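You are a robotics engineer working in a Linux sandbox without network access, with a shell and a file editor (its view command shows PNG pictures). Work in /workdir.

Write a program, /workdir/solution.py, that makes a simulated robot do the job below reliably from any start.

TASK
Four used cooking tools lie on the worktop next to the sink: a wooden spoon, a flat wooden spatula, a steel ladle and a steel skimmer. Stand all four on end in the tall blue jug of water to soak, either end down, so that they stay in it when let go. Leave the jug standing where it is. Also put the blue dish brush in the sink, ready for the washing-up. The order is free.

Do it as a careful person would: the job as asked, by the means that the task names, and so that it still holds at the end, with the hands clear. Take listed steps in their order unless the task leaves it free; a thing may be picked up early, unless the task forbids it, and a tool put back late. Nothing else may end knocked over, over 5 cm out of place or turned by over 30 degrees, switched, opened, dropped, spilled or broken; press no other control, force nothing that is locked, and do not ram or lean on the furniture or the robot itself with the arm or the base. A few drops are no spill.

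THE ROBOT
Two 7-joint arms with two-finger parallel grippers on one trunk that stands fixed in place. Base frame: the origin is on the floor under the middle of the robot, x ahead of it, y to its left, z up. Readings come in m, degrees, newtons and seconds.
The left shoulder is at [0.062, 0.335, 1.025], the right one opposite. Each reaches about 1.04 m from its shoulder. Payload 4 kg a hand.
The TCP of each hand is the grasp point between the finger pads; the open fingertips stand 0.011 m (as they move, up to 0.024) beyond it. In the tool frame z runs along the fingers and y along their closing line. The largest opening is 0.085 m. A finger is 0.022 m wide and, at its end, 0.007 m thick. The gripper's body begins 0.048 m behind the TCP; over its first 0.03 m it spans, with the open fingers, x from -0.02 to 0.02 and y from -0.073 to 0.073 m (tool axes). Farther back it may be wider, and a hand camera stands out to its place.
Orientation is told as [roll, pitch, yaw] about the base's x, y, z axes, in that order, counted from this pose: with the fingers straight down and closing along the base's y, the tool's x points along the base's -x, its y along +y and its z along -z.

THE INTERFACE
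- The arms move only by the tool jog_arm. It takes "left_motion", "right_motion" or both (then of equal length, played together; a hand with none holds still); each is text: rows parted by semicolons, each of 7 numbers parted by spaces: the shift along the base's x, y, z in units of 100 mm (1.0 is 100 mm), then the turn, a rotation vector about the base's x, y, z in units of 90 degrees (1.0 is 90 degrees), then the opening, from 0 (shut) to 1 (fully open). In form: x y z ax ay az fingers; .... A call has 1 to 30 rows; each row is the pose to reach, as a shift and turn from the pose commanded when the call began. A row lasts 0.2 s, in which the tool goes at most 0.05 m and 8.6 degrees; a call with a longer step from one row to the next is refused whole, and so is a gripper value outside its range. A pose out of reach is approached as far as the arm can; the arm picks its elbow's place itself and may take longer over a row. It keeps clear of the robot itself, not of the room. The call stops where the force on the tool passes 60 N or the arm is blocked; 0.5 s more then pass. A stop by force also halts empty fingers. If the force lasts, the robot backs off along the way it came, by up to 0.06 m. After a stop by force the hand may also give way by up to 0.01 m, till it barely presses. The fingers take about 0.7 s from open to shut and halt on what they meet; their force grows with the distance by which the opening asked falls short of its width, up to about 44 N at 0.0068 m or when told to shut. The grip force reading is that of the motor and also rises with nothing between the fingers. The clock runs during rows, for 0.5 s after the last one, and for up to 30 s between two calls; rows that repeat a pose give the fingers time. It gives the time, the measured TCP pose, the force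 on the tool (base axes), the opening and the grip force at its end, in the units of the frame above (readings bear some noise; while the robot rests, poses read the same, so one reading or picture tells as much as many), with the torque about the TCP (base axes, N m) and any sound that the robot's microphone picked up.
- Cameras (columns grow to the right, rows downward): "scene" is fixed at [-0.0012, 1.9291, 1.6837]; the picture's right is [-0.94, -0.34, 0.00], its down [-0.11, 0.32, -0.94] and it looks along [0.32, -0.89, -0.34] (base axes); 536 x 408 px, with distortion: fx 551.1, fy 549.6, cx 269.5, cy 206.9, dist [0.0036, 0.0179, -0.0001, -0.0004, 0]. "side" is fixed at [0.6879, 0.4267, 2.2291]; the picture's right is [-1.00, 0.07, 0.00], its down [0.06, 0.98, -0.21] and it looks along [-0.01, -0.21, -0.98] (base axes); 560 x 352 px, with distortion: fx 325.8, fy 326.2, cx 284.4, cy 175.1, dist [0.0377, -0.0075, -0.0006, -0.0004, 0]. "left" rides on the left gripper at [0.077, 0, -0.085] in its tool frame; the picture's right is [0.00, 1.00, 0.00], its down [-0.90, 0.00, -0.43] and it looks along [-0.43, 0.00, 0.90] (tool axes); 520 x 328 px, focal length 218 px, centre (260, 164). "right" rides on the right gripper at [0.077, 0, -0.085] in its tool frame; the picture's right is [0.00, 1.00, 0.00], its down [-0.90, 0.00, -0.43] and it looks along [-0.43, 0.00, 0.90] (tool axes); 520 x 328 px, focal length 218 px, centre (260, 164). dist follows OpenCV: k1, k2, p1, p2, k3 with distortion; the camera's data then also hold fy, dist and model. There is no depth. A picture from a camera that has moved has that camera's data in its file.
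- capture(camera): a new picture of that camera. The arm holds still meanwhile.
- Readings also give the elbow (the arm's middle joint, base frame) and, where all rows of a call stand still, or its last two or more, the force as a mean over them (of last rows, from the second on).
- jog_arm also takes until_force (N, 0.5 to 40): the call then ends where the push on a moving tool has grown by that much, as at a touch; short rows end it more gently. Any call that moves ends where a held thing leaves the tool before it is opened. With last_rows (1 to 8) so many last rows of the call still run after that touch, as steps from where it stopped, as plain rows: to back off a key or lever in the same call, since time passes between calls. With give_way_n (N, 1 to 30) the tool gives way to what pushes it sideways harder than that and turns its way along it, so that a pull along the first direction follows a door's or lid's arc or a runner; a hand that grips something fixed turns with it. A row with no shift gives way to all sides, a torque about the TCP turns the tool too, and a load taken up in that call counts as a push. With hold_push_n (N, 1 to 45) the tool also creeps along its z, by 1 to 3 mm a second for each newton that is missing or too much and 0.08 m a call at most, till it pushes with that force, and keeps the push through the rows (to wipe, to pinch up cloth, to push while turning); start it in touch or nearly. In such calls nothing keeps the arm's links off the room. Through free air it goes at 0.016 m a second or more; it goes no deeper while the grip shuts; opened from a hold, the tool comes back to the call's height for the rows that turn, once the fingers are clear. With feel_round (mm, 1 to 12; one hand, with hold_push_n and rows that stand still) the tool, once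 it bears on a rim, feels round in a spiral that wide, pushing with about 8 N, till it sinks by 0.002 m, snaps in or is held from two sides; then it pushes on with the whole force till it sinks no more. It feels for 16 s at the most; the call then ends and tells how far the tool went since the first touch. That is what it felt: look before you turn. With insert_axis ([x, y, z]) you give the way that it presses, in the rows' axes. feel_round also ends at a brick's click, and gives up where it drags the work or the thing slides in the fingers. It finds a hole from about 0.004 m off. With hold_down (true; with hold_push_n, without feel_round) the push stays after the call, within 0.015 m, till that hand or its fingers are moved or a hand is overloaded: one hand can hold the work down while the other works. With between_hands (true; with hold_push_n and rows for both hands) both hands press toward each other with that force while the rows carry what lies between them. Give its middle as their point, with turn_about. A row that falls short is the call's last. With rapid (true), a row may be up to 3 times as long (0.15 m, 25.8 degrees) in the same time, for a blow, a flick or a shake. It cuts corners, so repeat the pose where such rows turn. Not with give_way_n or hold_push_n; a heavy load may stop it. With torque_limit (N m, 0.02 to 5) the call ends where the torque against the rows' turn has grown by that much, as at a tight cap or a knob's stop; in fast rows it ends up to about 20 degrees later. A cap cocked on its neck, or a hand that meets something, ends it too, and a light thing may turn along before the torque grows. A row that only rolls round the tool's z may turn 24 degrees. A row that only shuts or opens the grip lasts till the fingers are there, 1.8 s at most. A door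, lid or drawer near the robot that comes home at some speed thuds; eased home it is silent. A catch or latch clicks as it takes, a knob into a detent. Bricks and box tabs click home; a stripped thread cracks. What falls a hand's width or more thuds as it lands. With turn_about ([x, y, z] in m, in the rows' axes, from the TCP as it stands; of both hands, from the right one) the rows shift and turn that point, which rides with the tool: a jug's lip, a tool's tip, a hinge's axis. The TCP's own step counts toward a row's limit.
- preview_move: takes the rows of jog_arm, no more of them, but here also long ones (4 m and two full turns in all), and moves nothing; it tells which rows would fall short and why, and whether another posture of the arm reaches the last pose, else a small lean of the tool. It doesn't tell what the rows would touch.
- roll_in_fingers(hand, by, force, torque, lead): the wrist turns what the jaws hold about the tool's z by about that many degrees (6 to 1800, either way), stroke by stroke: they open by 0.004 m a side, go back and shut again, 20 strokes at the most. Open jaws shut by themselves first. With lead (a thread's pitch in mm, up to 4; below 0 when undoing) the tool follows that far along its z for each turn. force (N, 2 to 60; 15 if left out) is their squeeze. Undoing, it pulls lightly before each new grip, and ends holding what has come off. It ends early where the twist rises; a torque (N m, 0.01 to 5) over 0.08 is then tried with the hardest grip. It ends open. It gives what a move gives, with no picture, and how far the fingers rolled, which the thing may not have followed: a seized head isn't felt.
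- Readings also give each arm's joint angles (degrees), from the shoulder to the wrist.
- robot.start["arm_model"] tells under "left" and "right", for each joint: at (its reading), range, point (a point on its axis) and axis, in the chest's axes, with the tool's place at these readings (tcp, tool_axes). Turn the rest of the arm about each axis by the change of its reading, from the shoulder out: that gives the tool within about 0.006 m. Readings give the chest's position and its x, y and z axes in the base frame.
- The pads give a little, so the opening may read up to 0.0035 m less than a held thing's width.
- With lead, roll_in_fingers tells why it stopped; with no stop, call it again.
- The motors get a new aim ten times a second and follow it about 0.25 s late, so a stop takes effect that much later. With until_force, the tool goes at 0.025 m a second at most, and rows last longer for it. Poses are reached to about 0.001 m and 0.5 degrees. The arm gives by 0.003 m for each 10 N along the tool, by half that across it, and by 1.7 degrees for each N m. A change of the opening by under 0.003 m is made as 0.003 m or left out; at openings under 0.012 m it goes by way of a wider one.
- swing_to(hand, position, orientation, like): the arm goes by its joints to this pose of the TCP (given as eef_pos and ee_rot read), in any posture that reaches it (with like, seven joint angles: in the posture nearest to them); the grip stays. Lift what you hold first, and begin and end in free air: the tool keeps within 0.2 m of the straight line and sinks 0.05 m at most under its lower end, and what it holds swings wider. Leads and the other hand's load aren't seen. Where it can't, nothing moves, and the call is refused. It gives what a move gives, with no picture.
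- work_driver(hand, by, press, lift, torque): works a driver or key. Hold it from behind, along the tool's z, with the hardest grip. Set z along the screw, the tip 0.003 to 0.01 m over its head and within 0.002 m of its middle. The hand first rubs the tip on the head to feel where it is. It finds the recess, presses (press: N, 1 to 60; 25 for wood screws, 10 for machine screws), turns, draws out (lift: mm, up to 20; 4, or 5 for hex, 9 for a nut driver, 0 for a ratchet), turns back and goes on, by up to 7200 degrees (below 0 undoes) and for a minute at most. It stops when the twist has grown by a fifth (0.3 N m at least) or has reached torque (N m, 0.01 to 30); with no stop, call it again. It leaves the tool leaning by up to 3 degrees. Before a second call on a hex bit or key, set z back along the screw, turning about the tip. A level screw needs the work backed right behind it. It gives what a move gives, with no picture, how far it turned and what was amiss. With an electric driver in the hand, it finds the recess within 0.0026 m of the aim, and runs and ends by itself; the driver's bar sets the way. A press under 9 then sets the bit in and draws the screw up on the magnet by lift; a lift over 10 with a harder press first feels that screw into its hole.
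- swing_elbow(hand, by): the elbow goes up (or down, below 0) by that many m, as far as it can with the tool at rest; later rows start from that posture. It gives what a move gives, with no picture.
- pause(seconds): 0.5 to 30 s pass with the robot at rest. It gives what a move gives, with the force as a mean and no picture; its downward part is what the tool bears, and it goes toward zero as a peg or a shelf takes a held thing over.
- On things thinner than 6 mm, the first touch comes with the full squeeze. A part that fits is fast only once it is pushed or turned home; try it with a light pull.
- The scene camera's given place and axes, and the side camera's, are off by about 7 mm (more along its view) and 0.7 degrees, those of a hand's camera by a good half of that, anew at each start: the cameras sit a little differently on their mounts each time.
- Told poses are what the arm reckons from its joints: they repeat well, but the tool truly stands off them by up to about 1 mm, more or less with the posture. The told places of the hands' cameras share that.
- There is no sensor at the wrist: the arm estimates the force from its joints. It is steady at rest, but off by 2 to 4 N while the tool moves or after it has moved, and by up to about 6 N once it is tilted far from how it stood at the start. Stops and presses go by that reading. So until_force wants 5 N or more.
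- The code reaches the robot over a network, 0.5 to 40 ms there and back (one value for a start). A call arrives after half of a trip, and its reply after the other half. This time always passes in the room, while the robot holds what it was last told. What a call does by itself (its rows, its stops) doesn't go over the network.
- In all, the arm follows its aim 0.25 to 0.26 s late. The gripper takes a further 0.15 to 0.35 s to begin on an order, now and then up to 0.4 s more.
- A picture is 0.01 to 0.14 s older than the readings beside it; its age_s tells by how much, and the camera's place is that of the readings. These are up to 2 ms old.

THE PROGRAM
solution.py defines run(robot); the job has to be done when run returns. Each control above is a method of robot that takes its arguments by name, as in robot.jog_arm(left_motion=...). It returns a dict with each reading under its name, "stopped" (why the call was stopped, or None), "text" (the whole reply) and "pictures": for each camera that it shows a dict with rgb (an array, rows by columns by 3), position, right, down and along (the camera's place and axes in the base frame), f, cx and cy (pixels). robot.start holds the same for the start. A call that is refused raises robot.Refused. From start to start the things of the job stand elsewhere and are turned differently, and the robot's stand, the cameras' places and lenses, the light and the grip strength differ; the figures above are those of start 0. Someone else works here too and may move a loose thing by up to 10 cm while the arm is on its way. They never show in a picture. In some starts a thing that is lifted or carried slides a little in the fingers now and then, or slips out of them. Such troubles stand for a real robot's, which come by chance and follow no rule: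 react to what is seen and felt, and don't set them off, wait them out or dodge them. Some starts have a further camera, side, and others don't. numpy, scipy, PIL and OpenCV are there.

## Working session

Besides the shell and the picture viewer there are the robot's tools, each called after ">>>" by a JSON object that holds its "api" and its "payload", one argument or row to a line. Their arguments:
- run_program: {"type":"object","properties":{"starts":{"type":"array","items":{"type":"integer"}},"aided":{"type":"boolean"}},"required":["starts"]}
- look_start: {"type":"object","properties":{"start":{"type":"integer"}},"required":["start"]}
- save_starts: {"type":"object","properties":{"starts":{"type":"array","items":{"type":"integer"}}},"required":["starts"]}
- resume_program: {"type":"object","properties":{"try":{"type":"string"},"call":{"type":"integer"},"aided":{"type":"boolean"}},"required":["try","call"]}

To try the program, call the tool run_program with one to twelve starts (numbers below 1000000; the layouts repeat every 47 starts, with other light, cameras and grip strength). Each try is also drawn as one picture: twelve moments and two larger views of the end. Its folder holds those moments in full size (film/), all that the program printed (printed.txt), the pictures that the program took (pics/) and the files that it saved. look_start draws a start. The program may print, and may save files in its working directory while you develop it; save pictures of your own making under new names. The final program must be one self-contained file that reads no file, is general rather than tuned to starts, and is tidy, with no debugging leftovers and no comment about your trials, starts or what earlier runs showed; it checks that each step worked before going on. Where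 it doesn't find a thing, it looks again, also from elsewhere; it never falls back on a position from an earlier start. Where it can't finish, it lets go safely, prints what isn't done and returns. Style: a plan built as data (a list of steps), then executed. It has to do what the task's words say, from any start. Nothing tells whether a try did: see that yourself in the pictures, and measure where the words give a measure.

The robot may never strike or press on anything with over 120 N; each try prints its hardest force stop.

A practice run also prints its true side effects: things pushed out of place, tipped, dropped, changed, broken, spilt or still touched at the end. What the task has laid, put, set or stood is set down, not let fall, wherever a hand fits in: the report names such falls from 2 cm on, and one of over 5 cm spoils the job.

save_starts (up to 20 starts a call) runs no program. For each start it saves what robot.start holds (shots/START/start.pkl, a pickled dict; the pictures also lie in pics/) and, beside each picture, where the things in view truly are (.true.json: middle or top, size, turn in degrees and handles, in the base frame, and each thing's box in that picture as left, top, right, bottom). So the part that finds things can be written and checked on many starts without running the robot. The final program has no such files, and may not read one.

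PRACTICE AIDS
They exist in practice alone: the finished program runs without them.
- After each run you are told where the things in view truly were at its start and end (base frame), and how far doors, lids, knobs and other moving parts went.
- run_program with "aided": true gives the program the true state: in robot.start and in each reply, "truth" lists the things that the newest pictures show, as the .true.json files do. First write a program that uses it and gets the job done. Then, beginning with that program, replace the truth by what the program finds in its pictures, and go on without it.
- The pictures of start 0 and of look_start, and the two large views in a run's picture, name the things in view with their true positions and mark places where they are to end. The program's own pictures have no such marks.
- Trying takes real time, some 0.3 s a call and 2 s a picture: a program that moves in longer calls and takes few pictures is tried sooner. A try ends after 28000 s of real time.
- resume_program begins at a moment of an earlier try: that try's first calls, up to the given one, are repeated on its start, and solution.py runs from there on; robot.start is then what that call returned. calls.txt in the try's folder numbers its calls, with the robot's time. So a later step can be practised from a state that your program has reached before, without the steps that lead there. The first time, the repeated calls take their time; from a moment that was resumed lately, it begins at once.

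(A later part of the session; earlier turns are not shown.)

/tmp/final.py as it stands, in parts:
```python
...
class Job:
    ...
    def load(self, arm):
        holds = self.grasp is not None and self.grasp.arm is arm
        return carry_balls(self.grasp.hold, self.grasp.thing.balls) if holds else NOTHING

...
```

```bash
cd /workdir; sed -n 1,60p runs/016_start51/log.txt | cut -c1-180; echo; sed -n 1,110p runs/016_start47/log.txt | cut -c1-180
```

```text
  10    21 p4     kitchen [7.2 7.2 0.4] 1.6s
  10    21 p4     jug [-3.6  6.1 -0. ] c0.78
  18    36 p8     jug [-1.7  3.7 -4. ] c0.77
  18    36 p8     lying brush search [-2.  2.  0.] yaw0 tilt0 c0.66 1.2s
  18    36 p8     lying spatula search [-2.  1.  2.] yaw-0 tilt89 c0.72 1.5s
  18    36 p8     lying spoon search [-3.  1. -1.] yaw-0 tilt91 c0.61 1.4s
  18    36 p8     lying ladle search [ 3. -2.  0.] yaw0 tilt90 c0.55 1.9s
  18    36 p8     lying skimmer search [-1.  3.  0.] yaw-0 tilt90 c0.36 1.9s
  18    36 p8     move brush left [ 0.14 -1.   40.   16.   15.  ]  0.5s
  22    57 p9     lying brush search [-0. -1.  0.] yaw1 tilt0 c0.64 0.6s
  22    57 p9     move brush left [ 0.14 -1.   40.   16.   15.  ]  0.7s
  25    61 p10    still True [-0. -1.  0.] yaw1 tilt0
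  29    70 p10    taken w 0.018 57.8
  29    70 p10    route 4 [  4.  64. -13.  28. -24.  63.  84.] [-25.  63. -11.  29. -33.  80. 105.] True 0.0s
  34    81 p10    felt [ 1. -1. 88.] [-2.4, -0.7, 0.7]
  35    82 p10    felt [ 0. -1. 88.] [-1.7, -1.8, -1.3]
  36    83 p10    felt [ 1. -1. 88.] [-2.2, -1.4, -0.8]
  37    86 p10  TROUBLE in advance something is in the way of the dish brush
  37    86 p10    route 3 [-26.  64. -14.  29. -29.  79. 105.] [  5.  64. -11.  29. -27.  63.  85.] True 0.0s
  42    94 p10    felt [ 0.  0. 36.] [-1.4, -0.3, -0.3]
  45   100 p10    move brush left [ 0.14 -1.   40.    8.   15.  ]  0.3s
  48   103 p11     (truth: dish brush [0.861, 0.038, 0.92] -> [0.864, 0.035, 0.92] 105.0 4 )
  48   103 p11    lying brush search [ 0. -0.  0.] yaw-0 tilt4 c0.63 0.5s
  48   103 p11    move brush left [ 0.14 -1.   40.    8.   15.  ]  0.3s
  51   107 p12    still True [ 0. -0.  0.] yaw-0 tilt4
  55   115 p12    taken w 0.0187 58.2
  55   115 p12    route 3 [  8.  60.  -9.  34. -21.  55.  60.] [ 12.  55.  12.  44.  31.  72. -71.] True 0.0s
  61   136 p12    felt [ 0.  0. 34.] [-2.1, -1.7, 1.1]
  68   150 p13    in sink True
  68   150 p13  advance brush True
  71   157 p14    jug [-2.2  2.2 -2. ] c0.67
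  71   157 p14    move spatula right [0.22 1.   0.   0.   0.  ]  0.2s
  74   165 p15    lying spatula search [-0.  1.  2.] yaw-0 tilt89 c0.67 0.7s
  74   165 p15    move spatula right [0.22 1.   0.   0.   0.  ]  0.2s
  77   170 p16    still True [-0.  1.  2.] yaw-0 tilt89
  79   175 p16    felt [ 0. -0.  7.] [2.0, 1.2, 1.6]
  81   179 p16    taken w 0.0119 57.4
  84   184 p17    hold [ 0. -1.  3.] yaw14 tilt179 -> [ 2. -1.  3.] yaw14 tilt179
  84   184 p17    jug [-2.5  1.6 -2. ] c0.70
  84   184 p17    insertion az-4 lean17 risk0.0 0.1s
  88   188 p18    hold [ 1. -1.  2.] yaw14 tilt179 -> [ 1. -1.  2.] yaw14 tilt179
  92   200 p19    below True
  93   205 p19    felt [-0. -1.  7.] [2.8, 1.9, 2.1]
  96   213 p19    inserted True [-16.  66. -86.  68. -55. -41. 112.]
  99   219 p20    soaking spatula [-1. -3.  4.] yaw-3 tilt157 az-1
  99   219 p20  advance spatula True
 101   220 p21    jug [-2.3  2.1 -2. ] c0.62
 101   220 p21    move ladle right [0.22 1.   0.   0.   0.  ]  0.2s
 104   229 p22    lying ladle search [ 4. -2.  0.] yaw1 tilt90 c0.46 0.8s
 104   229 p22    move ladle right [0.22 1.   0.   0.   0.  ]  0.2s
 107   234 p23    still True [ 4. -2.  0.] yaw1 tilt90
 111   241 p23    taken w 0.0119 56.8
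 114   248 p24    hold [ 1. -1.  3.] yaw-90 tilt177 -> [-1. -1.  3.] yaw-90 tilt177
 114   248 p24    jug [-2.9  4.4 -2. ] c0.67
 114   248 p24    insertion az56 lean17 risk0.2 0.1s
 118   252 p25    hold [-1. -2.  3.] yaw-90 tilt177 -> [-2. -2.  3.] yaw-90 tilt177
 122   265 p26    below True
 123   269 p26    felt [-0. -1. 10.] [3.5, 1.4, 2.8]
 126   279 p26    inserted True [   8.   44.  -23.   70.  129.   17. -106.]
 130   288 p27    soaking ladle [-1.  1. 14.] yaw-14 tilt158 az31

  10    21 p4     kitchen [-0.3 -5.3 -0.2] 1.8s
  10    21 p4     jug [ -6.8   0.5 -43. ] c0.72
  18    37 p8     jug [ 0.8 -3.3 -3. ] c0.76
  18    37 p8     lying brush search [ 3. -1.  0.] yaw0 tilt0 c0.62 1.2s
  18    37 p8     lying spatula search [-2.  0.  2.] yaw0 tilt89 c0.69 1.5s
  18    37 p8     lying spoon search [-2.  1. -1.] yaw0 tilt91 c0.59 1.4s
  18    37 p8     lying ladle search [ 0. -2.  0.] yaw1 tilt90 c0.43 1.9s
  18    37 p8     lying skimmer search [-0.  0.  0.] yaw-1 tilt90 c0.33 1.8s
  18    37 p8     move brush left [  0.14  -1.    20.   -16.   -15.  ]  0.3s
  21    55 p9     lying brush search [1. 3. 0.] yaw0 tilt0 c0.60 0.5s
  21    55 p9     move brush left [  0.14  -1.    10.   -16.     0.  ]  0.3s
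  24    60 p10    still True [1. 3. 0.] yaw0 tilt0
  28    68 p10    taken w 0.0189 45.3
  28    68 p10    route 4 [ 14.  61.   2.  21.   8.  82. -90.] [-28.  50.   0.  43.  -9.  70. -32.] True 0.1s
  35    89 p10    felt [ 0.  1. 32.] [0.5, 0.5, 2.8]
  41   102 p11    in sink True
  41   102 p11  advance brush True
  44   109 p12    jug [ 0.8 -2.7 -3. ] c0.63
  44   109 p12  TROUBLE in advance there is no way to take the wooden spatula
  46   122 p13    jug [ 0.8 -2.5 -3. ] c0.66
  46   122 p13    move ladle right [0.22 1.   0.   0.   0.  ]  0.2s
  49   131 p14    lying ladle search [2. 0. 0.] yaw1 tilt90 c0.43 0.8s
  49   131 p14    move ladle right [0.22 1.   0.   0.   0.  ]  0.2s
  52   136 p15    still True [2. 0. 0.] yaw1 tilt90
  56   143 p15    taken w 0.012 46.2
  59   150 p16    hold [ 1.  0. -0.] yaw64 tilt180 -> [ 0.  0. -0.] yaw64 tilt180
  59   150 p16    jug [ 0.8 -2.2 -3. ] c0.69
  59   150 p16    insertion az-86 lean17 risk0.0 0.2s
  63   154 p17    hold [ 0. -0. -0.] yaw-13 tilt173 -> [ 0. -0. -0.] yaw-13 tilt173
  67   166 p18    below True
  68   171 p18    felt [-0. -0.  8.] [-1.2, -0.2, 2.5]
  71   179 p18    inserted True [  13.   47.  -14.   80.  145.   44. -160.]
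  74   183 p19    soaking ladle [ 1. -0. 10.] yaw-79 tilt159 az-110
  74   183 p19  advance ladle True
  76   184 p20    jug [ 0.6 -2.  -3. ] c0.62
  76   184 p20    move spatula right [0.1 1.  0.  0.  0. ] relay to [-0.155 -0.97   0.902] 4.1s
  79   195 p21    lying spatula search [-1. -0.  2.] yaw-0 tilt89 c0.67 0.6s
  79   195 p21    move spatula right [0.1 1.  0.  0.  0. ] relay to [-0.154 -0.971  0.902] 4.9s
  82   204 p22    still False [-1. -0.  2.] yaw-0 tilt89
  82   204 p22  TROUBLE in advance the wooden spatula is not where it was
  86   214 p23    jug [ 0.5 -1.8 -3. ] c0.62
  86   214 p23    move spatula right [0.1 1.  0.  0.  0. ] relay to [-0.154 -0.971  0.902] 5.5s
  89   227 p24    lying spatula search [-0.  0.  2.] yaw-0 tilt89 c0.68 1.0s
  89   227 p24    move spatula right [0.1 1.  0.  0.  0. ] relay to [-0.154 -0.971  0.902] 5.6s
  93   242 p24    felt [-0.  0.  6.] [-0.5, -1.2, 1.3]
  95   246 p24    taken w 0.012 45.9
  98   253 p24    felt [-0. -0. 32.] [-1.2, -1.5, 1.7]
 101   257 p24  advance spatula False
 104   264 p25     (truth: wooden spatula [0.557, 0.173, 0.904] -> [0.663, -0.18, 0.902] -20.0 90 )
 104   264 p25    jug [ 0.3 -1.6 -3. ] c0.61
 104   264 p25    move spatula right [0.22 1.   0.   0.   0.  ]  0.3s
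 107   272 p26    lying spatula search [-1. -1.  0.] yaw0 tilt90 c0.55 1.1s
 107   272 p26    move spatula right [0.22 1.   0.   0.   0.  ]  0.3s
 110   277 p27    still False [-1. -1.  0.] yaw0 tilt90
 110   277 p27  TROUBLE in advance the wooden spatula is not where it was
 114   286 p28    jug [-0.  -1.6 -3. ] c0.60
 114   286 p28    move spatula right [0.22 1.   0.   0.   0.  ]  0.3s
 117   294 p29    lying spatula search [-1. -1.  0.] yaw0 tilt90 c0.53 1.0s
 117   294 p29    move spatula right [0.22 1.   0.   0.   0.  ]  0.3s
 121   304 p29    felt [ 0. -1.  6.] [-0.4, -0.4, 0.5]
 123   308 p29    taken w 0.012 45.8
 126   313 p30    hold [-2.  1. -1.] yaw-47 tilt179 -> [ 5.  1. -1.] yaw-47 tilt179
 126   313 p30    jug [ 0.2 -1.8 -3. ] c0.65
 126   313 p30    insertion az-66 lean12 risk1.2 0.4s
 130   322 p31    hold [ 5.  1. -1.] yaw-14 tilt173 -> [ 4.  1. -1.] yaw-14 tilt173
 134   334 p32    below True
 135   339 p32    felt [-1. -0.  4.] [-1.0, 0.0, 3.7]
 138   346 p32    inserted True [  56.   66.   79.   78. -152.   18.   78.]
 141   351 p33     (truth: small copper pan [1.085, -0.08, 1.318] -> [1.091, -0.078, 1.319] -65.0 1 )
 141   351 p33    soaking spatula [ 1. -0.  1.] yaw-11 tilt157 az-40
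 141   351 p33    soaking ladle [-5.  4.  3.] yaw19 tilt157 az-96
 141   351 p33  advance spatula True
 143   352 p34    jug [ 0.6 -1.7 -3. ] c0.60
 143   352 p34    move skimmer right [0.22 1.   0.   0.   0.  ]  0.3s
 146   361 p35    lying skimmer search [-1.  1.  0.] yaw-0 tilt90 c0.40 1.2s
 146   361 p35    move skimmer right [0.22 1.   0.   0.   0.  ]  0.3s
 149   366 p36    still True [-1.  1.  0.] yaw-0 tilt90
 151   371 p36    felt [ 1. -0.  6.] [0.5, -0.5, 2.1]
 153   375 p36    taken w 0.012 45.7
 156   381 p37    hold [-1. -0. -0.] yaw67 tilt180 -> [ 0. -0. -0.] yaw67 tilt180
 156   381 p37    jug [ 1.6 -1.9 -3. ] c0.61
 156   381 p37    insertion az-86 lean12 risk3.9 0.7s
 160   385 p38    hold [-4. -0.  0.] yaw-15 tilt173 -> [ 0. -0.  0.] yaw-15 tilt173
 164   398 p39    below True
 165   403 p39    felt [1. 0. 7.] [-1.5, 1.6, 2.1]
 168   412 p39    inserted True [  58.   72.   86.   81. -161.   21.   78.]
 171   416 p40     (truth: small copper pan [1.091, -0.078, 1.319] -> [1.101, -0.081, 1.318] -93.0 2 )
 171   416 p40    soaking skimmer [-4. 22. -2.] yaw-24 tilt164 az4
 171   416 p40    soaking ladle [-3. -6.  5.] yaw30 tilt157 az-111
 171   416 p40    soaking spatula [ 1. -7. -2.] yaw5 tilt157 az-61
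 171   416 p40  advance skimmer True
 173   418 p41    jug [ 0.9 -1.6 -2. ] c0.58
 173   418 p41    move spoon left [0.21 1.   0.   0.   0.  ] relay to [-0.219 -0.775  0.905] 1.9s
 176   431 p42    lying spoon search [ 1. -1. -1.] yaw0 tilt91 c0.47 1.1s
 176   431 p42    move spoon left [0.21 1.   0.   0.   0.  ] relay to [-0.22  -0.775  0.905] 1.9s
 179   437 p43    still True [ 1. -1. -1.] yaw0 tilt91
 181   443 p43    felt [-0.  0.  6.] [2.0, 3.0, 0.0]
 183   446 p43    taken w 0.012 45.8
 186   453 p43    felt [ 0. -0. 32.] [-0.8, 1.7, -0.9]
 189   457 p43  advance spoon False
 193   469 p44     (truth: wooden spoon [0.667, 0.228, 0.904] -> [0.545, 0.022, 0.904] 0.0 91 )
 193   469 p44    jug [ 0.6 -1.4 -2. ] c0.59
 193   469 p44    move spoon right [0.21 1.   0.   0.   0.  ]  0.3s
 196   478 p45    lying spoon search [-1. -1. -1.] yaw-0 tilt91 c0.45 0.8s
 196   478 p45    move spoon right [0.21 1.   0.   0.   0.  ]  0.3s
 199   482 p46    still True [-1. -1. -1.] yaw-0 tilt91
 201   487 p46    felt [-0. -0.  6.] [-1.8, -0.6, 1.5]
 203   491 p46    taken w 0.012 46.0
 205   492 p46     stop jog_arm stopped in row 6 (right hand): the held thing left the tool; the commanded pose is now the
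 205   492 p46  TROUBLE in advance the wooden spoon slipped out of the fingers
```

```bash
cd /workdir; sed -n 14,34p runs/016_start51/raw.txt | cut -c1-420; python3 - <<'E'
import pickle,glob
for f in sorted(glob.glob('runs/016_start47/cap_*.pkl')):
    d=pickle.load(open(f,'rb')); t=d['truth'].get('small copper pan')
    print(f[-20:], t and (t['centre'],t['yaw'],t['tilt']))
E
```

```text
23 jog_a l n3  [0.8129, 0.1536, 1.0372] F [-1.1, 0.3, -1.1] w 0.0551 0.0 [ -5  54 -14  39 -26  66  89] | t: 60.2
24 swing l n1  [0.844, 0.0641, 0.9818] F [-3.5, -0.5, -2.0] w 0.0551 0.1 [  4  63 -12  29 -25  64  84] | t: 61.3
26 jog_a l n11 6.0 [0.8578, 0.059, 0.937] F [-2.3, -0.4, -1.4] w 0.0551 0.0 [  4  67 -13  28 -25  60  86] | t: 64.1
27 jog_a l n11 6.0 [0.8578, 0.0597, 0.9291] F [0.1, 0.5, 3.0] w 0.0551 0.2 [  4  68 -13  29 -25  59  87] | t: 66.8
28 jog_a l n3  [0.858, 0.0599, 0.9269] F [-2.0, -0.6, 2.4] w 0.018 57.9 [  4  68 -13  28 -25  60  86] | t: 68.7
29 jog_a l n6  [0.8482, 0.0626, 0.9691] F [-2.6, 0.5, -2.9] w 0.018 57.8 [  4  64 -13  28 -24  63  84] | t: 70.4
30 swing l n1  [0.8317, 0.0574, 0.9836] F [0.2, -1.5, -1.4] w 0.018 57.8 [  4  60 -14  35 -24  60  84] | t: 71.7
31 swing l n1  [0.8333, 0.0661, 0.9842] F [-1.0, -1.4, -3.0] w 0.018 58.4 [  4  60 -11  35 -27  61  86] | t: 72.5
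32 swing l n1  [0.8389, 0.1509, 0.9839] F [-2.2, -0.8, -2.3] w 0.018 57.4 [ -4  59 -13  37 -28  63  91] | t: 73.5
33 swing l n1  [0.8096, 0.4256, 0.9769] F [-0.3, -1.1, -2.7] w 0.0187 57.7 [-26  64 -13  28 -31  80 105] | t: 75.2
34 jog_a l n30 6.0 [0.8153, 0.4243, 0.8571] F [-2.4, -0.7, 0.7] w 0.0187 57.9 [-27  70 -14  37 -31  68 114] | t: 81.1
35 jog_a l n18 6.0 [0.815, 0.4248, 0.8572] F [-1.7, -1.8, -1.3] w 0.0187 57.4 [-27  70 -14  37 -31  68 114] | t: 82.2
36 jog_a l n18 6.0 [0.8153, 0.4245, 0.8571] F [-2.2, -1.4, -0.8] w 0.0187 57.7 [-27  70 -15  37 -31  68 114] | t: 83.3
37 jog_a l n11  [0.8091, 0.4243, 0.9773] F [-3.1, -1.4, -5.5] w 0.0187 58.2 [-26  64 -14  29 -29  79 105] | t: 86.0
38 swing l n1  [0.8481, 0.2332, 0.9753] F [-1.7, 1.0, -2.4] w 0.0187 57.8 [-10  62 -11  33 -30  68  96] | t: 87.4
39 swing l n1  [0.8512, 0.1645, 0.976] F [-0.5, 1.2, 0.0] w 0.0187 57.8 [ -4  62 -11  31 -29  66  91] | t: 88.4
40 swing l n1  [0.8487, 0.0634, 0.9708] F [-2.6, 0.2, -1.7] w 0.0187 57.6 [  5  64 -10  28 -28  63  85] | t: 89.5
41 jog_a l n7 6.0 [0.8581, 0.0593, 0.9408] F [-4.3, -1.5, 1.0] w 0.0187 57.8 [  5  68 -10  26 -27  62  86] | t: 91.4
42 jog_a l n30 6.0 [0.8582, 0.0599, 0.9309] F [-1.4, -0.3, -0.3] w 0.0187 57.4 [  5  68 -11  28 -28  60  88] | t: 94.3
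43 jog_a l n1  [0.8583, 0.06, 0.9333] F [-1.5, -0.8, -2.0] w 0.0187 57.5 [  5  68 -11  28 -28  60  87] | t: 95.8
44 jog_a l n3  [0.8583, 0.06, 0.9323] F [-2.1, 0.1, -1.7] w 0.05 0.0 [  5  68 -10  28 -28  61  86] | t: 98.2
rt47/cap_001_far.pkl None
rt47/cap_002_far.pkl None
rt47/cap_003_far.pkl None
rt47/cap_004_far.pkl None
t47/cap_005_near.pkl None
t47/cap_006_near.pkl ([1.085, -0.08, 1.318], -90.0, 0)
t47/cap_007_near.pkl ([1.085, -0.08, 1.318], -90.0, 0)
t47/cap_008_near.pkl ([1.085, -0.08, 1.318], -90.0, 0)
p_009_look_brush.pkl ([1.085, -0.08, 1.318], -90.0, 0)
_010_hover_brush.pkl ([1.085, -0.08, 1.318], -90.0, 0)
p_011_sink_brush.pkl ([1.085, -0.08, 1.318], -90.0, 0)
12_check_spatula.pkl ([1.085, -0.08, 1.318], -90.0, 0)
_013_check_ladle.pkl ([1.085, -0.08, 1.318], -90.0, 0)
p_014_look_ladle.pkl ([1.085, -0.08, 1.318], -90.0, 0)
_015_hover_ladle.pkl ([1.085, -0.08, 1.318], -90.0, 0)
_016_stand_ladle.pkl ([1.085, -0.08, 1.318], -90.0, 0)
ap_017_via_ladle.pkl ([1.085, -0.08, 1.318], -90.0, 0)
_018_hover_ladle.pkl ([1.085, -0.08, 1.318], -90.0, 0)
_019_check_ladle.pkl ([1.085, -0.08, 1.318], -90.0, 0)
20_check_spatula.pkl ([1.085, -0.08, 1.318], -90.0, 0)
021_look_spatula.pkl ([1.085, -0.08, 1.318], -90.0, 0)
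22_hover_spatula.pkl ([1.085, -0.08, 1.318], -90.0, 0)
23_check_spatula.pkl ([1.085, -0.08, 1.318], -90.0, 0)
024_look_spatula.pkl ([1.085, -0.08, 1.318], -90.0, 0)
25_check_spatula.pkl ([1.085, -0.08, 1.318], -90.0, 0)
026_look_spatula.pkl ([1.085, -0.08, 1.318], -90.0, 0)
27_hover_spatula.pkl ([1.085, -0.08, 1.318], -90.0, 0)
28_check_spatula.pkl ([1.085, -0.08, 1.318], -90.0, 0)
029_look_spatula.pkl ([1.085, -0.08, 1.318], -90.0, 0)
30_stand_spatula.pkl ([1.085, -0.08, 1.318], -90.0, 0)
_031_via_spatula.pkl ([1.085, -0.08, 1.318], -90.0, 0)
32_hover_spatula.pkl ([1.085, -0.08, 1.318], -90.0, 0)
33_check_spatula.pkl ([1.091, -0.078, 1.319], -65.0, 1)
34_check_skimmer.pkl ([1.091, -0.078, 1.319], -65.0, 1)
035_look_skimmer.pkl ([1.091, -0.078, 1.319], -65.0, 1)
36_hover_skimmer.pkl ([1.091, -0.078, 1.319], -65.0, 1)
37_stand_skimmer.pkl ([1.091, -0.078, 1.319], -65.0, 1)
_038_via_skimmer.pkl ([1.091, -0.078, 1.319], -65.0, 1)
39_hover_skimmer.pkl ([1.091, -0.078, 1.319], -66.0, 1)
40_check_skimmer.pkl ([1.101, -0.081, 1.318], -93.0, 2)
_041_check_spoon.pkl ([1.101, -0.081, 1.318], -93.0, 2)
p_042_look_spoon.pkl ([1.101, -0.081, 1.318], -93.0, 2)
_043_hover_spoon.pkl ([1.101, -0.081, 1.318], -93.0, 2)
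_044_check_spoon.pkl ([1.101, -0.081, 1.318], -93.0, 2)
p_045_look_spoon.pkl ([1.101, -0.081, 1.318], -93.0, 2)
_046_hover_spoon.pkl ([1.101, -0.081, 1.318], -93.0, 2)
p_047_near_spoon.pkl ([1.101, -0.081, 1.318], -93.0, 2)
p_048_near_spoon.pkl ([1.101, -0.081, 1.318], -93.0, 2)
p_049_near_spoon.pkl ([1.101, -0.081, 1.318], -93.0, 2)
p_050_near_spoon.pkl ([1.101, -0.081, 1.318], -93.0, 2)
_051_check_spoon.pkl ([1.101, -0.081, 1.318], -93.0, 2)
p_052_look_spoon.pkl ([1.101, -0.081, 1.318], -93.0, 2)
_053_hover_spoon.pkl ([1.101, -0.081, 1.318], -93.0, 2)
_054_stand_spoon.pkl ([1.101, -0.081, 1.318], -93.0, 2)
ap_055_via_spoon.pkl ([1.101, -0.081, 1.318], -93.0, 2)
_056_hover_spoon.pkl ([1.101, -0.081, 1.318], -93.0, 2)
_057_check_spoon.pkl ([1.101, -0.08, 1.318], -93.0, 2)
```

```bash
cd /workdir; cat src/d_world.py; sed -n 1,155p src/b_shapes.py
```

```text
# ---------------------------------------------------------------- what is where, and what is in the way

NOTHING = np.zeros((0, 4))


def finger_balls(opening):
    tip = fingertip_reach(opening)
    return np.array([[x, side * (opening / 2 + 0.004), tip - back, 0.005]
                     for side in (1, -1) for x in (0.006, -0.006) for back in (0.005, 0.017, 0.029)])


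def hand_balls(opening):
    tip = fingertip_reach(opening)
    links = [[0, side * y, z, r] for side in (1, -1)
             for y, z, r in ((opening / 2 + 0.011, tip - 0.05, 0.016), (0.022 + 0.42 * opening, -0.047, 0.019),
                             (0.042 + 0.13 * opening, -0.072, 0.02), (0, -0.06, 0.021))]
    cameras = [[0.082, 0.01, -0.103, 0.02], [0.082, -0.01, -0.103, 0.02], [0.055, 0, -0.12, 0.015],
               [0.055, 0.025, -0.16, 0.026], [0.055, -0.025, -0.16, 0.026]]
    return np.vstack([links, cameras, [0, 0, -0.095, 0.034], beads([0, 0, -0.13], [0, 0, -0.31], 0.046)])


def link_balls(arm, elbows, poses):
    """Balls round the upper arm and the forearm, for each of a stack of postures."""
    wrists = poses[:, :3, 3] - arm.HAND * poses[:, :3, 2]
    t = np.linspace(0, 1, 6)[None, :, None]
    centres = np.concatenate([arm.shoulder + (0.3 + 0.7 * t) * (elbows - arm.shoulder)[:, None],
                              elbows[:, None] + t * (wrists - elbows)[:, None]], 1)
    return np.concatenate([centres, np.full((*centres.shape[:2], 1), 0.06)], -1)


def ride(poses, balls):
    """Balls that ride on each of a stack of poses."""
    radii = np.broadcast_to(balls[:, 3:], (len(poses), len(balls), 1))
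    return np.concatenate([carry(poses, balls[:, :3]), radii], -1)


def gap_to_boxes(points, radii, boxes):
    out = np.maximum(boxes[:, 0] - points[..., None, :], points[..., None, :] - boxes[:, 1])
    distance = np.linalg.norm(np.maximum(out, 0), axis=-1) + np.minimum(out.max(-1), 0)
    return (distance.min(-1) - radii).min(-1)


def gap_to_balls(balls, others):
    if not len(others):
        return np.full(len(balls), 1.0)
    points = balls[..., :3]
    square = (points ** 2).sum(-1)[..., None] + (others[:, :3] ** 2).sum(-1) - 2 * points @ others[:, :3].T
    return (np.sqrt(np.maximum(square, 0)) - others[:, 3] - balls[..., 3:]).min((-1, -2))


class World:
    """The places of the room and its things. Gaps are told for stacks of balls, one value for each stack row."""

    def __init__(self):
        self.kitchen = None
        self.jug = None
        self.lying = {}
        self.soaking = {}
        self.clutter = NOTHING

    @contextlib.contextmanager
    def lacking(self, thing):
        """For a while, the world as it will be once this thing is picked up."""
        pose = self.lying.pop(thing)
        try:
            yield
        finally:
            self.lying[thing] = pose

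    def spot(self, x, y, z=WORKTOP):
        return carry(self.kitchen, np.array([x, y, z]))

    def local(self, points):
        return carry(np.linalg.inv(self.kitchen), points)

    def furniture_gap(self, balls):
        if self.kitchen is None:
            return gap_to_boxes(balls[..., :3], balls[..., 3], UNEXPLORED)
        return gap_to_boxes(self.local(balls[..., :3]), balls[..., 3], FURNITURE)

    def jug_gap(self, balls):
        if self.jug is None:
            return np.full(len(balls), 1.0)
        offset = balls[..., :3] - self.jug[:3, 3]
        section = np.stack([np.hypot(offset[..., 0], offset[..., 1]), offset[..., 2]], -1)
        wall = gap_to_boxes(section, balls[..., 3], np.array([[[JUG_INNER, 0], [JUG_OUTER, JUG_RIM]]]))
        return np.minimum(wall, gap_to_balls(balls, carry_balls(self.jug, JUG_FITTINGS)))

    def balls_of(self, places, but=None):
        return np.vstack([NOTHING] + [carry_balls(pose, thing.balls) for thing, pose in places.items() if thing != but])

    def cover(self, but):
        """Balls that fill the jug and all the things but one."""
        jug = NOTHING if self.jug is None else carry_balls(self.jug, JUG_BALLS)
        return np.vstack([jug, self.balls_of(self.lying, but), self.balls_of(self.soaking, but)])

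    def soaking_gap(self, balls):
        return gap_to_balls(balls, self.balls_of(self.soaking))

    def lying_gap(self, balls, but=None):
        return gap_to_balls(balls, np.vstack([self.clutter, self.balls_of(self.lying, but)]))

    def loose_gap(self, balls, but=None):
        return np.minimum.reduce([self.jug_gap(balls), self.soaking_gap(balls), self.lying_gap(balls, but)])

    def gap(self, balls, but=None):
        return np.minimum(self.furniture_gap(balls), self.loose_gap(balls, but))

    def is_pinned(self, tool):
        """Whether the loop of another tool lies on this one's head."""
        loops = [carry(np.linalg.inv(self.lying[tool]) @ pose, LOOP / 2 * EX)
                 for other, pose in self.lying.items() if other not in (tool, BRUSH)]
        return tool is not BRUSH and any(abs(y) < tool.half_width(s) for s, y, _ in loops)

    def over_worktop(self, points, margin):
        """Whether points lie over the bare worktop beside the sink, by this margin."""
        x, y = np.moveaxis(self.local(points), -1, 0)[:2]
        return (x > FRONT_EDGE + margin) & (x < WALL - margin) & (y > END_EDGE + margin) & (y < -0.27 - margin)


# ---------------------------------------------------------------- shapes of the things and of the room

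WORKTOP = 0.9
SINK_FLOOR = 0.73
JUG_FLOOR, JUG_RIM, JUG_INNER, JUG_OUTER = 0.009, 0.19, 0.043, 0.048
LOOP, LOOP_WIDTH = 0.032, 0.024
BOWL = ((1.0, -0.013), (0.77, 0.005), (0.4, 0.012))    # rings of the ladle's bowl: share of its width, height


@dataclass(frozen=True)
class Utensil:
    """A flat tool. Its frame lies at the end of its hanging loop, x toward its head, z across its flat."""
    name: str
    material: str
    length: float
    neck: float
    handle_width: float
    head_width: float
    head_thickness: float
    head: str

    @property
    def rest(self):
        """Height of its middle plane when it lies on a table."""
        return self.head_thickness / 2

    def spine(self, s):
        return np.array([s, 0.0, 0.0])

    def half_width(self, s):
        """Half of the head's width at s."""
        t = (2 * s - self.length - self.neck) / (self.length - self.neck)
        return self.head_width / 2 * (np.abs(t) <= 1 if self.head == "blade" else np.sqrt(np.clip(1 - t * t, 0, 1)))

    @property
    def balls(self):
        r = max(0.006, 0.8 * self.rest)
        parts = [beads([0.004, 0, 0], [self.neck, 0, 0], 0.005, 0.009),
                 beads([0.016, -0.008, 0], [0.016, 0.008, 0], 0.004, 0.02)]
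        for s in np.linspace(self.neck + r, self.length - r, 6):
            y = max(self.half_width(s) - r, 0)
            parts.append(beads([s, -y, 0], [s, y, 0], r, 0.016))
        return np.vstack(parts)

    def outline(self, eye):
        """Pieces of its outline, which run counterclockwise as seen from the eye."""
        w, h, start, end = self.handle_width / 2, self.head_width / 2, self.neck, self.length
        lines = [[[LOOP, -w, 0], [start, -w, 0]], [[start, w, 0], [LOOP, w, 0]],
                 arc(LOOP / 2 * EX, LOOP / 2, LOOP_WIDTH / 2, 40, 320)]
        if self.head == "blade":
            corners = [[start, -w, 0], [start, -h, 0], [end, -h, 0], [end, h, 0], [start, h, 0], [start, w, 0]]
            lines += zip(corners, corners[1:])
        if self.head == "ribbed":
            lines += [[[s, -0.01, 0], [s, 0.01, 0]] for s in np.arange(start + 0.03, end - 0.03, 0.005)]
        if self.material == "grey":
            lines += [[[start + 0.007, -w, 0], [start + 0.007, w, 0]], [[LOOP, w, 0], [LOOP, -w, 0]]] * 2
        rings = [arc([(start + end) / 2, 0, z], share * (end - start) / 2, share * h, -166, 166)
                 for share, z in (BOWL if self.head == "bowl" else [(1.0, 0.0)])]
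        if self.head == "bowl":
            lines.append(rings[1])
        if eye[2] < 0:
            lines = [line[::-1] for line in lines]
        if self.head != "blade":
            lines.append(silhouette(np.vstack(rings), eye))
        return np.vstack([pieces(line, 0.02) for line in lines])


@dataclass(frozen=True)
class Brush:
    """The dish brush. Its frame lies on the table under its tail, x toward its head."""
    name: str
    length: float = 0.25
    handle_width: float = 0.022
    rest: float = 0.0
    material: str = "blue"
    STATIONS = (0.005, 0.02, 0.06, 0.105, 0.125, 0.165, 0.195, 0.225)
    HEIGHTS = (0.007, 0.008, 0.013, 0.018, 0.022, 0.030, 0.032, 0.028)
    HALF_WIDTHS = (0.007, 0.012, 0.0135, 0.011, 0.010, 0.009, 0.009, 0.010)

    def spine(self, s):
        return np.array([s, 0 * s, np.interp(s, self.STATIONS, self.HEIGHTS)]).T

    @property
    def balls(self):
        s = np.linspace(0.01, 0.2, 14)
        handle = np.c_[self.spine(s), np.interp(s, self.STATIONS, self.HALF_WIDTHS)]
        return np.vstack([handle, [0.225, 0, 0.022, 0.025]])

    def outline(self, eye):
        s = np.linspace(0.012, 0.2, 30)
        across = np.outer(np.interp(s, self.STATIONS, self.HALF_WIDTHS), EY)
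        lines = [self.spine(s) - across, arc([0.224, 0, 0.027], 0.02, 0.02, -140, 140), (self.spine(s) + across)[::-1],
                 arc(self.spine(0.011), 0.011, 0.011, 90, 270)]
        return np.vstack([pieces(line, 0.02) for line in lines])


class Jug:
    """Its frame lies on the table under its axis, x toward its handle."""
    material = "blue"
    HANDLE = np.array([[0.05, 0, 0.165], [0.085, 0, 0.165], [0.095, 0, 0.155],
                       [0.095, 0, 0.065], [0.085, 0, 0.055], [0.05, 0, 0.05]])

    def outline(self, eye):
        toward = bearing(eye)
        half = np.degrees(np.arccos(JUG_OUTER / max(np.hypot(*eye[:2]), 0.05)))
        foot = arc(0.003 * UP, JUG_OUTER - 0.003, JUG_OUTER - 0.003, toward - half, toward + half)
        rim = arc(JUG_RIM * UP, JUG_OUTER, JUG_OUTER, toward + half, toward + 360 - half)
        return np.vstack([pieces(line, 0.02) for line in (foot, [foot[-1], rim[0]], rim, [rim[-1], foot[0]])])


class Kitchen:
    """Its frame lies on the floor under the middle of the sink, x toward the wall."""
    material = "grey"

    def outline(self, eye):
        corners = [(FRONT_EDGE, 0.5), (FRONT_EDGE, END_EDGE), (WALL, END_EDGE), (WALL, 0.5)]
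        lines = list(zip(corners, corners[1:]))
        for x, y in ((0.186, 0.228), (-0.186, -0.228)):
            lines += [[(x, -0.8 * y), (x, 0.8 * y)], [(0.8 * x, y), (-0.8 * x, y)]]
        return np.vstack([pieces(np.c_[line, [WORKTOP] * 2], 0.07) for line in lines])


SPATULA = Utensil("wooden spatula", "wood", 0.320, 0.232, 0.012, 0.056, 0.004, "blade")
SPOON = Utensil("wooden spoon", "wood", 0.310, 0.230, 0.012, 0.050, 0.010, "oval")
LADLE = Utensil("ladle", "grey", 0.318, 0.242, 0.012, 0.076, 0.026, "bowl")
SKIMMER = Utensil("skimmer", "grey", 0.338, 0.242, 0.012, 0.096, 0.004, "ribbed")
BRUSH, JUG, KITCHEN = Brush("dish brush"), Jug(), Kitchen()

FRONT_EDGE, WALL, END_EDGE = -0.31, 0.353, -1.005
SINK_HALF = (0.173, 0.218)
FURNITURE = np.array([                                # boxes in the kitchen's frame, the sink unit first
    [[FRONT_EDGE, END_EDGE, 0], [WALL, -SINK_HALF[1], WORKTOP]],
    [[FRONT_EDGE, SINK_HALF[1], 0], [WALL, 2, WORKTOP]],
    [[FRONT_EDGE, -0.3, 0], [-SINK_HALF[0], 0.3, WORKTOP + 0.003]],
    [[SINK_HALF[0], -0.3, 0], [WALL, 0.3, WORKTOP + 0.003]],
    [[FRONT_EDGE, -0.3, 0], [WALL, 0.3, SINK_FLOOR]],
    [[WALL, -2, 0], [1, 2, 3]],
    [[0.02, -0.025, 1.11], [0.27, 0.025, 1.28]],      # tap spout
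    [[0.19, -0.11, 0.9], [0.29, 0.05, 1.15]],         # tap body and lever
    [[0.285, -0.765, 1.155], [WALL, -0.675, 1.25]],   # pan that hangs on the wall
    [[0.315, -0.735, 1.25], [WALL, -0.705, 1.45]],    # its handle
    [[0.28, -0.96, 1.44], [WALL, -0.25, 1.55]],       # hook rail
    [[0.15, -1.05, 1.6], [WALL, 0.3, 2.0]],           # shelf
    [[0.0, 0.25, 1.4], [WALL, 2, 2.2]],               # wall cupboard
    [[-0.25, 0.33, 0.9], [WALL, 2, 1.3]],             # things beyond the sink
])
# Boxes in the base frame: what the arms keep out of until the sink is found, and the robot's own trunk.
UNEXPLORED = np.array([[[0.2, -2, 0], [2, 2, 1.08]], [[0.7, -2, 0], [2, 2, 3]],
                       [[-2, 0.9, 0], [2, 2, 3]], [[-2, -2, 0], [2, -0.9, 3]]])
TRUNK = np.array([[[-0.12, -0.43, 0.0], [0.15, 0.43, 0.76]], [[-0.14, -0.05, 0.7], [0.02, 0.05, 1.7]],
                  [[-0.14, -0.1, 1.45], [0.1, 0.1, 1.75]]])
JUG_FITTINGS = np.vstack([beads(a, b, 0.009) for a, b in zip(JUG.HANDLE, JUG.HANDLE[1:])] + [[-0.055, 0, 0.183, 0.007]])
JUG_BALLS = np.vstack([beads([0, 0, 0.02], [0, 0, 0.17], 0.052, 0.02), JUG_FITTINGS])
```

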